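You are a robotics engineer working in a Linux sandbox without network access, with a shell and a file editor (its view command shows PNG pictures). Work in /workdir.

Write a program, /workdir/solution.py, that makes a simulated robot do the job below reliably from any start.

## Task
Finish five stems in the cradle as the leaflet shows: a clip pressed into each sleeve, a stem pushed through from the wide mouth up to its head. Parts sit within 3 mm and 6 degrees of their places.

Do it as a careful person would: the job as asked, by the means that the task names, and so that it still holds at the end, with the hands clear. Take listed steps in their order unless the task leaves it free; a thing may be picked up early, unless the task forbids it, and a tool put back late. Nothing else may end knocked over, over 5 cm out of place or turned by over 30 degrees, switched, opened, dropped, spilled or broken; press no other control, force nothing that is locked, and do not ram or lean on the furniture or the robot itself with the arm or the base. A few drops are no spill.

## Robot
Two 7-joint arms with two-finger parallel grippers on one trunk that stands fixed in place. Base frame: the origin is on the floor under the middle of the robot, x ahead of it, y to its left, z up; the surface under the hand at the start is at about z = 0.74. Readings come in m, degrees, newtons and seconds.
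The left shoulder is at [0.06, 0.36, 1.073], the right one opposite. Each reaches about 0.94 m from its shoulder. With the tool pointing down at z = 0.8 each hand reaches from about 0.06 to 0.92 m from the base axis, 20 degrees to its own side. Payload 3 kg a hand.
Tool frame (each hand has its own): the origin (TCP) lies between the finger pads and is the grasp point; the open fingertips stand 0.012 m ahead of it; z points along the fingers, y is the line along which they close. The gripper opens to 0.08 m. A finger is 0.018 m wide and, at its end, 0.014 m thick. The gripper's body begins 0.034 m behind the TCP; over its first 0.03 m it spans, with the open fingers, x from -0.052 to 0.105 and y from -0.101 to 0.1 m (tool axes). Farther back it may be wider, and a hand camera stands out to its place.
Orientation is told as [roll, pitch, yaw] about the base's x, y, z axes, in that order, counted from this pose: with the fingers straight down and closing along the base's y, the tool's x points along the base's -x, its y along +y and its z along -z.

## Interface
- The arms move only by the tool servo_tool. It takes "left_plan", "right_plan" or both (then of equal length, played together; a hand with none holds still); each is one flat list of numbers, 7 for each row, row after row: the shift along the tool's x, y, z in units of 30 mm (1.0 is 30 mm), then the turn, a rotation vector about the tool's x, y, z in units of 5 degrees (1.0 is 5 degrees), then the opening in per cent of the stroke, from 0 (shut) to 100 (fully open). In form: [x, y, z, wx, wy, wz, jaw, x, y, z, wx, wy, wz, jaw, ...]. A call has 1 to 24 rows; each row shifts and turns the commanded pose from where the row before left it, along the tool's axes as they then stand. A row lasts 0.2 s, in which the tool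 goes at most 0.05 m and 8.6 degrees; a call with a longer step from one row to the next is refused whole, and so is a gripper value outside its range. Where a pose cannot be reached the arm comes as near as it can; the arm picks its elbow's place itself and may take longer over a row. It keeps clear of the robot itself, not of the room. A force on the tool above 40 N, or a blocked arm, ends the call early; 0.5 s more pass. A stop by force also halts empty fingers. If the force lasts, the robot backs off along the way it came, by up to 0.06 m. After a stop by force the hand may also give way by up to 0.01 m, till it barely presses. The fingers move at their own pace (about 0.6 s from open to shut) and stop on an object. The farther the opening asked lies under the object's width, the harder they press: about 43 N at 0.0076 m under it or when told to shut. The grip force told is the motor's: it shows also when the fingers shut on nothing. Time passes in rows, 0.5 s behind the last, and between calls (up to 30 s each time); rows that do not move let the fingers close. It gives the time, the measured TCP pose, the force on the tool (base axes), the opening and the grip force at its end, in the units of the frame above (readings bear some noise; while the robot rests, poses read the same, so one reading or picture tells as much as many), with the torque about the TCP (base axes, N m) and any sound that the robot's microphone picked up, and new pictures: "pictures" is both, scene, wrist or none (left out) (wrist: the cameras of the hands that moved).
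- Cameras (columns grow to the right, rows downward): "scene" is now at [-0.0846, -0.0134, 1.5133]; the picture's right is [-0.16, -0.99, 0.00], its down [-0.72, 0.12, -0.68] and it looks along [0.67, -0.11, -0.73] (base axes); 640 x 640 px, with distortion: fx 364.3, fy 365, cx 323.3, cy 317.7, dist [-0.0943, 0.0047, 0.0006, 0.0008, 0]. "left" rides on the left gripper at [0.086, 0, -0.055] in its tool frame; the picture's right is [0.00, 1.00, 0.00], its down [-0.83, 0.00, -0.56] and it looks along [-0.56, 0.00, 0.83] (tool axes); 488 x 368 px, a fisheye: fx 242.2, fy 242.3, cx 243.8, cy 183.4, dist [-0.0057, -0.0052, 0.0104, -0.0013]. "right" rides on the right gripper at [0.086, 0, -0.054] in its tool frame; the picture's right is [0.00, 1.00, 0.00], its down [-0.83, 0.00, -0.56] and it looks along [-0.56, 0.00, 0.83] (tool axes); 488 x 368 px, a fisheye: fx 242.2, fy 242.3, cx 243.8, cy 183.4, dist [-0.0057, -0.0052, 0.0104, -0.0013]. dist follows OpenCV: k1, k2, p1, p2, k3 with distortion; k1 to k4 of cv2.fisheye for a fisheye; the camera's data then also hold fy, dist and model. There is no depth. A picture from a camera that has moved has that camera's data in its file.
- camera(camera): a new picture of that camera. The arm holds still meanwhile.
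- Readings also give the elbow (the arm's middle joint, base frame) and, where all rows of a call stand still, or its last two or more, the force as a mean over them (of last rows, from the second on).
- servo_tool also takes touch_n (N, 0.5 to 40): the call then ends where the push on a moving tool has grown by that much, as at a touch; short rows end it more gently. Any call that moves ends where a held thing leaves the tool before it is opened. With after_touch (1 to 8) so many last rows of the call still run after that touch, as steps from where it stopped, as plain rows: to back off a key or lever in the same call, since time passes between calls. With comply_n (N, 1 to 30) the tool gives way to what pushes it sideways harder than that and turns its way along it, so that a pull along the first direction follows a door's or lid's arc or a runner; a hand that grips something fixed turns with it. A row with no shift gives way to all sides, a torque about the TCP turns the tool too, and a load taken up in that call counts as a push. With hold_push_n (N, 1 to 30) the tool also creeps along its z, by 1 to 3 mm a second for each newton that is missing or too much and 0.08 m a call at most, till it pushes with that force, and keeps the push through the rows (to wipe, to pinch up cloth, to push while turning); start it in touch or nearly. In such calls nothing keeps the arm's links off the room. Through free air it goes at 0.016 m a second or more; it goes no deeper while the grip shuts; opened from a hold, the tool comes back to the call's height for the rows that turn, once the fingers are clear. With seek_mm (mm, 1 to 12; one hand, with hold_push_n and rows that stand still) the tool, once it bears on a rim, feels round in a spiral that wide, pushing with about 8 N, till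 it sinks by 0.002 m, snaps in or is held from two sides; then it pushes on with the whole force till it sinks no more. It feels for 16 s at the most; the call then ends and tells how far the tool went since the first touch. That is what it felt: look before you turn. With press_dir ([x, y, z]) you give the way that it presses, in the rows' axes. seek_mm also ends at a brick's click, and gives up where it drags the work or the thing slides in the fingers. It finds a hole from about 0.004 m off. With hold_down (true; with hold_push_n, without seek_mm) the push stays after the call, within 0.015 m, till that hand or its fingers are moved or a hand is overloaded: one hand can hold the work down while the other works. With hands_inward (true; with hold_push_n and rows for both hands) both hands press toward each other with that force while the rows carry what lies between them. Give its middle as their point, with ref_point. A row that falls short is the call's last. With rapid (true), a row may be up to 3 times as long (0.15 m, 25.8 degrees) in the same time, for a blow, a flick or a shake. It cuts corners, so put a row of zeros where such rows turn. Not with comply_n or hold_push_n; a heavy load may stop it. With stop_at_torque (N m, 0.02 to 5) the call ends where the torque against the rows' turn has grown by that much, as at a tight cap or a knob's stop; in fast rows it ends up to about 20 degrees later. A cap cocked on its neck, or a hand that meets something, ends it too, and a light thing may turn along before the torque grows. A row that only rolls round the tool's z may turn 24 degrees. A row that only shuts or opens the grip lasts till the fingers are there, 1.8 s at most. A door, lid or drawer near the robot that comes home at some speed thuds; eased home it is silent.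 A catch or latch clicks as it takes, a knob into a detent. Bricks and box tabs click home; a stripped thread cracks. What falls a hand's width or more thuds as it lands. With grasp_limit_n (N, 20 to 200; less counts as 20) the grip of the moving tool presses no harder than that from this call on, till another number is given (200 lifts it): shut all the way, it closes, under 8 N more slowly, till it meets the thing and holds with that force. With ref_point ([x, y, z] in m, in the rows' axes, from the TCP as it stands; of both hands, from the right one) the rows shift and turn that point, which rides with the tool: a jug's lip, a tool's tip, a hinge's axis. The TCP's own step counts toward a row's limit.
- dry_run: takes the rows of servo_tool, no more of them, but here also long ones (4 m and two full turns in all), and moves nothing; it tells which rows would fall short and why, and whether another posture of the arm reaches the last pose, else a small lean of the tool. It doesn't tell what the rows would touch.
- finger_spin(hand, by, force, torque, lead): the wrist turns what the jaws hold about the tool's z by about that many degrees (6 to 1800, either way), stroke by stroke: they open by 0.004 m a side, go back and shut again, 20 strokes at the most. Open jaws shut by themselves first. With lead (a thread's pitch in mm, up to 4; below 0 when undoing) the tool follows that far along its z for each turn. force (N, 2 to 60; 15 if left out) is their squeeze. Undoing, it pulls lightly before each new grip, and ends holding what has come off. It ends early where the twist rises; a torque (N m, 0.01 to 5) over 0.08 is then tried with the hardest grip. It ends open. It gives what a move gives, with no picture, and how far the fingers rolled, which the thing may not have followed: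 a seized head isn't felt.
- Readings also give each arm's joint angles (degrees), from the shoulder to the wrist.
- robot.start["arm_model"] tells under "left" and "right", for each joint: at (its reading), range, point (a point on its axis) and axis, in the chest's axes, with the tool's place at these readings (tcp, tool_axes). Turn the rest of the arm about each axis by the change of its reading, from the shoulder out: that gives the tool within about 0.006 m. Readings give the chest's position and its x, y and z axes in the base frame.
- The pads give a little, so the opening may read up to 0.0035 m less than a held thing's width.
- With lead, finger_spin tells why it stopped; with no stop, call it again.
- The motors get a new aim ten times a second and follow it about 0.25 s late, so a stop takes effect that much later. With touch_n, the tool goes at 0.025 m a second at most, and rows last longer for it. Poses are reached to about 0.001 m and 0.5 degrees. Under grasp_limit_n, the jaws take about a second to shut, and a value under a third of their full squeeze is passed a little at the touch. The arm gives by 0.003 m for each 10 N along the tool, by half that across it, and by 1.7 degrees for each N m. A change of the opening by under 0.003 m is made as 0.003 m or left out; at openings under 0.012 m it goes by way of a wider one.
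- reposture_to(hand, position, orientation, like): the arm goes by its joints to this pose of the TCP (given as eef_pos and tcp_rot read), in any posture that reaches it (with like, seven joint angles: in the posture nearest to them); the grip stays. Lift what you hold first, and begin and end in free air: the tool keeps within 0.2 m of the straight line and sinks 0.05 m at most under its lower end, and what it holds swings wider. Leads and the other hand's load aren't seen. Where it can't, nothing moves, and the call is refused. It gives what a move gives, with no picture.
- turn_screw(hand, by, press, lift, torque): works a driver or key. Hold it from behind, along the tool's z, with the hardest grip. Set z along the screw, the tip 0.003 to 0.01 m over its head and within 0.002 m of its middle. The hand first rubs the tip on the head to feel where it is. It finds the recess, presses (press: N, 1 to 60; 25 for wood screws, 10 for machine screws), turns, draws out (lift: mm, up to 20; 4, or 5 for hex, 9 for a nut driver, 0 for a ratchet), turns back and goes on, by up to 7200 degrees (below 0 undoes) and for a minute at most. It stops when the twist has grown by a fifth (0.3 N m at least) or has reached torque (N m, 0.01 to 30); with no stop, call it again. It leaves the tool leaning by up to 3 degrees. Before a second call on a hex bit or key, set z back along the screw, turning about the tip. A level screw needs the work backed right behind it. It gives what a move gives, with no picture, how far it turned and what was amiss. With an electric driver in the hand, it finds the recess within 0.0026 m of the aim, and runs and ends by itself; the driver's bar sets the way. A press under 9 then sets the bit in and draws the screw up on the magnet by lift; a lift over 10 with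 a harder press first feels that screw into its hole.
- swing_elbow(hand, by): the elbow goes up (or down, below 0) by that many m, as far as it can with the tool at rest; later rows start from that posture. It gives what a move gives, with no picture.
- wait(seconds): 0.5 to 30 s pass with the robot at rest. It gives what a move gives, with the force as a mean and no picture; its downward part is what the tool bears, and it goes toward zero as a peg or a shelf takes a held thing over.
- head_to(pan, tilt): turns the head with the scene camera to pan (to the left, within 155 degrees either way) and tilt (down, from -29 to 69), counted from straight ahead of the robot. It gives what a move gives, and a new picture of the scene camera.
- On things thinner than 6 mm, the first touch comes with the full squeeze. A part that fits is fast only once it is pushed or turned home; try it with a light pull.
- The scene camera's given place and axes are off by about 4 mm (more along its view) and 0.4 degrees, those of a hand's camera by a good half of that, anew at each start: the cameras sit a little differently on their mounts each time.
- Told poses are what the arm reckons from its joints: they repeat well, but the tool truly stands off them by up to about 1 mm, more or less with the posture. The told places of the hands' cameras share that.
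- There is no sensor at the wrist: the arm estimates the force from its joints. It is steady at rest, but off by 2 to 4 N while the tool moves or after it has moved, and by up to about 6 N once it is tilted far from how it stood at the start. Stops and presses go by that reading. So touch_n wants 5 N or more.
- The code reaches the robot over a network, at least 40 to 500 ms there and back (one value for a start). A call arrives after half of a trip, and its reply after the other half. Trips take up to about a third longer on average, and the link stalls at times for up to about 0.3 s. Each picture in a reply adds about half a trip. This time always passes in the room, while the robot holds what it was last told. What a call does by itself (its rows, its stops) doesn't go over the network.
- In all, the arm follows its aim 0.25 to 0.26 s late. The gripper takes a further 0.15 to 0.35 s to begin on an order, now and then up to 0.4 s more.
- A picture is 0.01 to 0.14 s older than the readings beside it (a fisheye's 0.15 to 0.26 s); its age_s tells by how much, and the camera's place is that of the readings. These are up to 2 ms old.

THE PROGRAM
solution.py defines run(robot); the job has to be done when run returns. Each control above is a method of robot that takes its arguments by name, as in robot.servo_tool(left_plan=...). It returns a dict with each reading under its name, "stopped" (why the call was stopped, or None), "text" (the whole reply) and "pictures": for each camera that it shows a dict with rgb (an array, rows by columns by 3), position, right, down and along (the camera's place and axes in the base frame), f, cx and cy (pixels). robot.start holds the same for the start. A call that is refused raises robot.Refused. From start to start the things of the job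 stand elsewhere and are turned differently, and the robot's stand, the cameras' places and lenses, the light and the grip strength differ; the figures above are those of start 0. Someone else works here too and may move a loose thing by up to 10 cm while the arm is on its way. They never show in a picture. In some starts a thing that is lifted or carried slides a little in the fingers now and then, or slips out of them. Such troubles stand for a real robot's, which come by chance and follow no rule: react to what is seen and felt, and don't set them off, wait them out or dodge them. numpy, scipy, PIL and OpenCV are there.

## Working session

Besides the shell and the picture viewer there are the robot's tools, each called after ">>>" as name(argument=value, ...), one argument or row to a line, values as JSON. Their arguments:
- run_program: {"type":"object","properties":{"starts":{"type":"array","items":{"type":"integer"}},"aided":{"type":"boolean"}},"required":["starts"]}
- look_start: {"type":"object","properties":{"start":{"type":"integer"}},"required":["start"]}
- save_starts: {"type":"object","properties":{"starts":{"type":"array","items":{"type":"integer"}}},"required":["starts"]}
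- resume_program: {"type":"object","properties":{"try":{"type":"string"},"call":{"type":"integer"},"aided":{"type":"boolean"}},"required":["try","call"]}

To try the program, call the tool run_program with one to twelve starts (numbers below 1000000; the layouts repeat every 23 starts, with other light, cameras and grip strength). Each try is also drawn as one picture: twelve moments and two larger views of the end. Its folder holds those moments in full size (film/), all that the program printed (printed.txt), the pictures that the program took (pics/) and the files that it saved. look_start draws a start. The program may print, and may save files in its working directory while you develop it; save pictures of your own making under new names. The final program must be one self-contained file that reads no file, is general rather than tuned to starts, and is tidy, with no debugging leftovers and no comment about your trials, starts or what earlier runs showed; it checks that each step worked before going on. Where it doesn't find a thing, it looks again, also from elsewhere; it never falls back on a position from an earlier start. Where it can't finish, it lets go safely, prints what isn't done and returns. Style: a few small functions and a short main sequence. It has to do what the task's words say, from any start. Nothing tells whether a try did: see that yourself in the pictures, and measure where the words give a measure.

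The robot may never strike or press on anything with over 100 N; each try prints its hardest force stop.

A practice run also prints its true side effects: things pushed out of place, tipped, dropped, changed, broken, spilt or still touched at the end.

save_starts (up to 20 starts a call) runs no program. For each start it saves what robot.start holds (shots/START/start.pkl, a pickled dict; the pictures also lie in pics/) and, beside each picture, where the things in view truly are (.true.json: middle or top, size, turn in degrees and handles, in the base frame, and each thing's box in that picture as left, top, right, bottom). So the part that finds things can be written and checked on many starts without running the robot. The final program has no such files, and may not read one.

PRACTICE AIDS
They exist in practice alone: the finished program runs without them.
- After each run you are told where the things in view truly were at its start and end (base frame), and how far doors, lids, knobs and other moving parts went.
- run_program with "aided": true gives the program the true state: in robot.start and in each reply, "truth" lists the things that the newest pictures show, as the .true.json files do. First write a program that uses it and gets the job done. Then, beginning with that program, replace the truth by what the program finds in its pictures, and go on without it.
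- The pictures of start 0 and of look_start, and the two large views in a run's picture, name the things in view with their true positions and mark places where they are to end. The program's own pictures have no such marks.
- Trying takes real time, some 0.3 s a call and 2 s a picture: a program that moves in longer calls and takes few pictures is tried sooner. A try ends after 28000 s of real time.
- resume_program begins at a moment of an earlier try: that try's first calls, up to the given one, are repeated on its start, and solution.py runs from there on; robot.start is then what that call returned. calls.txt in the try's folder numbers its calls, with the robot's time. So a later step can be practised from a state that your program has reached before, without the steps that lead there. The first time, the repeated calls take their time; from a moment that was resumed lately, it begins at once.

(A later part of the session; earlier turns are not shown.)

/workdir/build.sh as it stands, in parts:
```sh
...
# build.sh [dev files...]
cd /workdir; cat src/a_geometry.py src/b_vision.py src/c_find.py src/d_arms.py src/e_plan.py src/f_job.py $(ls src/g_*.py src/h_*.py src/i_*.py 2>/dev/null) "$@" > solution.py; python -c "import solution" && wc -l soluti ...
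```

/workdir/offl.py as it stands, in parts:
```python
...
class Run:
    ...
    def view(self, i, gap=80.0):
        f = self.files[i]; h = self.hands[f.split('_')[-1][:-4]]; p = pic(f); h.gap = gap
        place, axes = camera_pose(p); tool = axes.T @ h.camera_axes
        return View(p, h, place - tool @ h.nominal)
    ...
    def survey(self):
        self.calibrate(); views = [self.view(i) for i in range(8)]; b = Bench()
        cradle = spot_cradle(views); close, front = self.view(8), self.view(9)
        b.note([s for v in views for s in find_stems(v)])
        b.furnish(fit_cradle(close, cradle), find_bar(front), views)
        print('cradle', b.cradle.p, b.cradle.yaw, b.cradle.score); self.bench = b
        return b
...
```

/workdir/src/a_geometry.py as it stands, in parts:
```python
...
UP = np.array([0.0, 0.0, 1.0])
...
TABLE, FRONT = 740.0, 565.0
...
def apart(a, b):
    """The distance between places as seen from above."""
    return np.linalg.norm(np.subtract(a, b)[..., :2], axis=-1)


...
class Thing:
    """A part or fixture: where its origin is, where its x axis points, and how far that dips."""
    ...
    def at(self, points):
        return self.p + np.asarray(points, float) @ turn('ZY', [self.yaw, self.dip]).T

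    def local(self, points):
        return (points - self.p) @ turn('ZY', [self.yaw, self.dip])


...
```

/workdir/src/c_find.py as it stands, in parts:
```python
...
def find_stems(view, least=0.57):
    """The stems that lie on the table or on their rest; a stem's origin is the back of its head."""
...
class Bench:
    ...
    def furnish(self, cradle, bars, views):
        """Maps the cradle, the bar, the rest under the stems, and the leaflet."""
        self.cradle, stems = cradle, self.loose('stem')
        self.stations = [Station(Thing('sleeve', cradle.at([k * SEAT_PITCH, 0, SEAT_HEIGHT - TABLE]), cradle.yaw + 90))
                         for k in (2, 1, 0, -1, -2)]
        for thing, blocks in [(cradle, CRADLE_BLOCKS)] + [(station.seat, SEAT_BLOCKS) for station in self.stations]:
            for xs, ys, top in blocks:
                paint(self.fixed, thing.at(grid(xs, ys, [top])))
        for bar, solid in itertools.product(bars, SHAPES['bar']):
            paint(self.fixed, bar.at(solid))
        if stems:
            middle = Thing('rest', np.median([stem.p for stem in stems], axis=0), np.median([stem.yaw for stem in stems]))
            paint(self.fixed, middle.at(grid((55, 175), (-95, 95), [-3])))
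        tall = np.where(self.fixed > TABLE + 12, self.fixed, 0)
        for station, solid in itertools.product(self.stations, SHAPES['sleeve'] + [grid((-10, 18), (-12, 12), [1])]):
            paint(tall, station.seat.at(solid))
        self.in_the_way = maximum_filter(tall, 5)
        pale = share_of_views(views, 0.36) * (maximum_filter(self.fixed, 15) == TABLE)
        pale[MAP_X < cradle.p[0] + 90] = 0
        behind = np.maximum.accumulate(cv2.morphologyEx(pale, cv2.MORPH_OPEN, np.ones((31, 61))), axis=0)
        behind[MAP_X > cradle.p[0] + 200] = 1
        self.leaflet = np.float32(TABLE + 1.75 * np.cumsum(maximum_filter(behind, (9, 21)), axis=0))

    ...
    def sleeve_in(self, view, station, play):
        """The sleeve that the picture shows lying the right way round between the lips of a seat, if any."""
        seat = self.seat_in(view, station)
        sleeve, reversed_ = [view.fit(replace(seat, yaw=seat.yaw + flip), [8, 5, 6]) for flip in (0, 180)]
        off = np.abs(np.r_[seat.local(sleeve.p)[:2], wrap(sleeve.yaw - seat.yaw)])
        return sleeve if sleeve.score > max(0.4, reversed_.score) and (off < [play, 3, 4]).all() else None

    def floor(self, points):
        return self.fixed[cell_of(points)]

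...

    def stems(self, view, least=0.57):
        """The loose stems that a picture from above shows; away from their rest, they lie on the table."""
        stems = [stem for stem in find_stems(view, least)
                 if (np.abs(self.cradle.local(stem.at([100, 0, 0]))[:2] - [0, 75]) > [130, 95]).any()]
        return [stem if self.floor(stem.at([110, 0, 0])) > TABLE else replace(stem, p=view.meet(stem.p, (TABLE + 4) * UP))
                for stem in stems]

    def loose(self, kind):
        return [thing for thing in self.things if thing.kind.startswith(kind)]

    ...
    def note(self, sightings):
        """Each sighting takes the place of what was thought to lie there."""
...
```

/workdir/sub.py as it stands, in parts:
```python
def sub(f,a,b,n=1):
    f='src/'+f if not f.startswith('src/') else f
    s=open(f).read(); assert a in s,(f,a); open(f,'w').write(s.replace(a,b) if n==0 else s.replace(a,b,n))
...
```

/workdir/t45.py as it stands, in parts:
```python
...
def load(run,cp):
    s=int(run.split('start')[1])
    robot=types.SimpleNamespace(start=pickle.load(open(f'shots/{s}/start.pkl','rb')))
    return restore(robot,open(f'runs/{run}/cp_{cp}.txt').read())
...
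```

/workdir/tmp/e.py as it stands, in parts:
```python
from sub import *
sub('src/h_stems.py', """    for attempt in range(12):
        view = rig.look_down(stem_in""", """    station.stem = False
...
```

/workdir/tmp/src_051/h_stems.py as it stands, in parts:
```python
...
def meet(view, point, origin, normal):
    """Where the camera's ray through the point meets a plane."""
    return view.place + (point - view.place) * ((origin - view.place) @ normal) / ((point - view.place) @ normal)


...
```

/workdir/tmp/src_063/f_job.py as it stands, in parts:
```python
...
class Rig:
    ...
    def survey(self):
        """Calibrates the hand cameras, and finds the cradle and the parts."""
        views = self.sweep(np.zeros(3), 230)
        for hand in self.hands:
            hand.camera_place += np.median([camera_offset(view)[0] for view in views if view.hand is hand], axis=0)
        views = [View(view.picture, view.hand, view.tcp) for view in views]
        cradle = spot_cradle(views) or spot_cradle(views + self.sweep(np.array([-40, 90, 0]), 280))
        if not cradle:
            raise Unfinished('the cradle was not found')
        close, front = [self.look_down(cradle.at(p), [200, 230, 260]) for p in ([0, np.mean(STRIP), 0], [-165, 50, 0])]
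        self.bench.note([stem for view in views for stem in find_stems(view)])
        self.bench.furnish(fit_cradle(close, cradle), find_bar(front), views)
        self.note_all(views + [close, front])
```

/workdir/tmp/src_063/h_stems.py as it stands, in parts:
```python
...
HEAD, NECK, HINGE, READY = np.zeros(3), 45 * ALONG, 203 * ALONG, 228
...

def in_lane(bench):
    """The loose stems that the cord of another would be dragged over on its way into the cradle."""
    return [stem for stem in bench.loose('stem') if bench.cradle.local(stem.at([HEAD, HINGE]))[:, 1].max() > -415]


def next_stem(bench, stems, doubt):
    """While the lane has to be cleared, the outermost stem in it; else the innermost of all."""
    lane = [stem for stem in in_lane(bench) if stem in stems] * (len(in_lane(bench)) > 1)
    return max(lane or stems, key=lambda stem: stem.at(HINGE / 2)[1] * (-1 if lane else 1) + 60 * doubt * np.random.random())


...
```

```bash
cd /workdir && cat > tmp/e2.py <<'EOF'
from sub import *
sub('src/c_find.py', '''        self.cradle, stems = cradle, self.loose('stem')
''', '''        self.cradle = cradle
        self.note([stem for view in views for stem in find_stems(view) if self.before_mouths(stem)])
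''')
sub('src/c_find.py', '''        if stems:
            middle = Thing('rest\'''', '''        if stems := self.loose('stem'):
            middle = Thing('rest\'''')
sub('src/c_find.py', '''    def stems(self, view, least=0.57):
        """The loose stems that a picture from above shows; away from their rest, they lie on the table."""
        stems = [stem for stem in find_stems(view, least)
                 if (np.abs(self.cradle.local(stem.at([100, 0, 0]))[:2] - [0, 75]) > [130, 95]).any()]
        return [stem if self.floor(stem.at([110, 0, 0])) > TABLE else replace(stem, p=view.meet(stem.p, (TABLE + 4) * UP))
                for stem in stems]
''', '''    def before_mouths(self, stem):
        """Whether a stem lies on the side of the sleeves' mouths, and so is neither a finished one nor a pale bar."""
        return self.cradle.local(stem.at([100, 0, 0]))[1] < -20

    def stems(self, view, least=0.57):
        """The loose stems that a picture from above shows; away from their rest, they lie on the table."""
        return [stem if self.floor(stem.at([110, 0, 0])) > TABLE else replace(stem, p=view.meet(stem.p, (TABLE + 4) * UP))
                for stem in find_stems(view, least) if self.before_mouths(stem)]
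''')
sub('src/c_find.py', "[8, 5, 6]) for flip", "[8, 6, 6]) for flip")
sub('src/c_find.py', "(off < [play, 3, 4])", "(off < [play, 5.5, 4])")
sub('src/f_job.py', '''        self.bench.note([stem for view in views for stem in find_stems(view)])
''', '')
sub('src/h_stems.py', '''def in_lane(bench):
    """The loose stems that the cord of another would be dragged over on its way into the cradle."""
    return [stem for stem in bench.loose('stem') if bench.cradle.local(stem.at([HEAD, HINGE]))[:, 1].max() > -415]
''', '''def in_lane(bench, length=415):
    """The loose stems that the cord of another would be dragged over on its way into the cradle."""
    return [stem for stem in bench.loose('stem') if bench.cradle.local(stem.at([HEAD, HINGE]))[:, 1].max() > -length]
''')
sub('src/h_stems.py', '''    """While the lane has to be cleared, the outermost stem in it; else the innermost of all."""
    lane = [stem for stem in in_lane(bench) if stem in stems]''', '''    """While the lane has to be cleared, the outermost stem in it, short of its very end; else the innermost of all."""
    lane = [stem for stem in in_lane(bench, 385) if stem in stems]''')
EOF
PYTHONPATH=. python tmp/e2.py && ./build.sh && sed -i '/b.note(\[s for v in views for s in find_stems/d' offl.py && cat > t106.py <<'EOF'
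from offl import *
import sys, io, contextlib
from multiprocessing import Pool
def one(name):
    r = Run(name); out = []
    with contextlib.redirect_stdout(io.StringIO()): b = r.survey()
    first = b.loose('stem'); out.append(f'{name} n{len(first)} ' + ' '.join('%.2f' % s.score for s in first))
    n = 0
    for i in range(10, len(r.files)):
        if 'right' not in r.files[i]: continue
        d = json.load(open(r.files[i][:-4] + '.json'))
        if d['position'][2] < 0.938 or d['position'][1] > b.cradle.p[1] / 1000 - 0.06 or d['position'][1] < b.cradle.p[1] / 1000 - 0.41: continue
        n += 1
        for s in b.stems(r.view(i), 0.45):
            loc = b.cradle.local(s.p)
            if any(apart(s.p, f.p) < 12 for f in first) or (abs(loc[0] + 110) < 12 and loc[1] < -390 and abs(s.yaw) < 8): continue
            out.append(f'   {i} call {r.calls[i]} {s.p.round()} {s.yaw:.0f} s{s.score:.2f}')
    return '\n'.join(out) + f'\n   ({n} views)'
names = sorted(os.path.basename(d) for d in glob.glob('runs/063_*'))
with Pool(2) as p: print('\n'.join(p.map(one, names, 1)))
EOF
time timeout 400 python t106.py
```

```text
1811 solution.py
063_start64 n5 0.76 0.76 0.79 0.80 0.80
   (5 views)
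063_start65 n5 0.72 0.72 0.75 0.77 0.77
   (5 views)
063_start66 n5 0.67 0.68 0.68 0.78 0.81
   (5 views)
063_start67 n5 0.73 0.73 0.76 0.79 0.79
   (5 views)
063_start68 n5 0.70 0.72 0.72 0.73 0.77
   (7 views)
063_start69 n5 0.71 0.74 0.75 0.75 0.79
   (5 views)
063_start70 n5 0.70 0.75 0.76 0.76 0.77
   (5 views)
063_start71 n5 0.73 0.75 0.76 0.77 0.78
   (6 views)
063_start72 n5 0.67 0.67 0.68 0.75 0.81
   63 call 505 [ 687. -373.  744.] 1 s0.77
   (30 views)
063_start73 n5 0.71 0.73 0.76 0.80 0.80
   (0 views)
063_start74 n5 0.69 0.70 0.70 0.74 0.76
   (5 views)
063_start75 n5 0.74 0.75 0.77 0.80 0.81
   (5 views)
real	1m0.347s
user	1m51.935s
sys	0m3.007s
```

```bash
cd /workdir && rm -rf tmp/src_064 && cp -r src tmp/src_064 && cp solution.py tmp/solution_064.py && diff tmp/solution_063.py solution.py
```

```text
544c544,545
<         self.cradle, stems = cradle, self.loose('stem')
---
>         self.cradle = cradle
>         self.note([stem for view in views for stem in find_stems(view) if self.before_mouths(stem)])
552c553
<         if stems:
---
>         if stems := self.loose('stem'):
581c582
<         sleeve, reversed_ = [view.fit(replace(seat, yaw=seat.yaw + flip), [8, 5, 6]) for flip in (0, 180)]
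---
>         sleeve, reversed_ = [view.fit(replace(seat, yaw=seat.yaw + flip), [8, 6, 6]) for flip in (0, 180)]
583c584
<         return sleeve if sleeve.score > max(0.4, reversed_.score) and (off < [play, 3, 4]).all() else None
---
>         return sleeve if sleeve.score > max(0.4, reversed_.score) and (off < [play, 5.5, 4]).all() else None
631a633,636
>     def before_mouths(self, stem):
>         """Whether a stem lies on the side of the sleeves' mouths, and so is neither a finished one nor a pale bar."""
>         return self.cradle.local(stem.at([100, 0, 0]))[1] < -20
> 
634,635d638
<         stems = [stem for stem in find_stems(view, least)
<                  if (np.abs(self.cradle.local(stem.at([100, 0, 0]))[:2] - [0, 75]) > [130, 95]).any()]
637c640
<                 for stem in stems]
---
>                 for stem in find_stems(view, least) if self.before_mouths(stem)]
1184d1186
<         self.bench.note([stem for view in views for stem in find_stems(view)])
1483c1485
< def in_lane(bench):
---
> def in_lane(bench, length=415):
1485c1487
<     return [stem for stem in bench.loose('stem') if bench.cradle.local(stem.at([HEAD, HINGE]))[:, 1].max() > -415]
---
>     return [stem for stem in bench.loose('stem') if bench.cradle.local(stem.at([HEAD, HINGE]))[:, 1].max() > -length]
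1489,1490c1491,1492
<     """While the lane has to be cleared, the outermost stem in it; else the innermost of all."""
<     lane = [stem for stem in in_lane(bench) if stem in stems] * (len(in_lane(bench)) > 1)
---
>     """While the lane has to be cleared, the outermost stem in it, short of its very end; else the innermost of all."""
>     lane = [stem for stem in in_lane(bench, 385) if stem in stems] * (len(in_lane(bench)) > 1)
```

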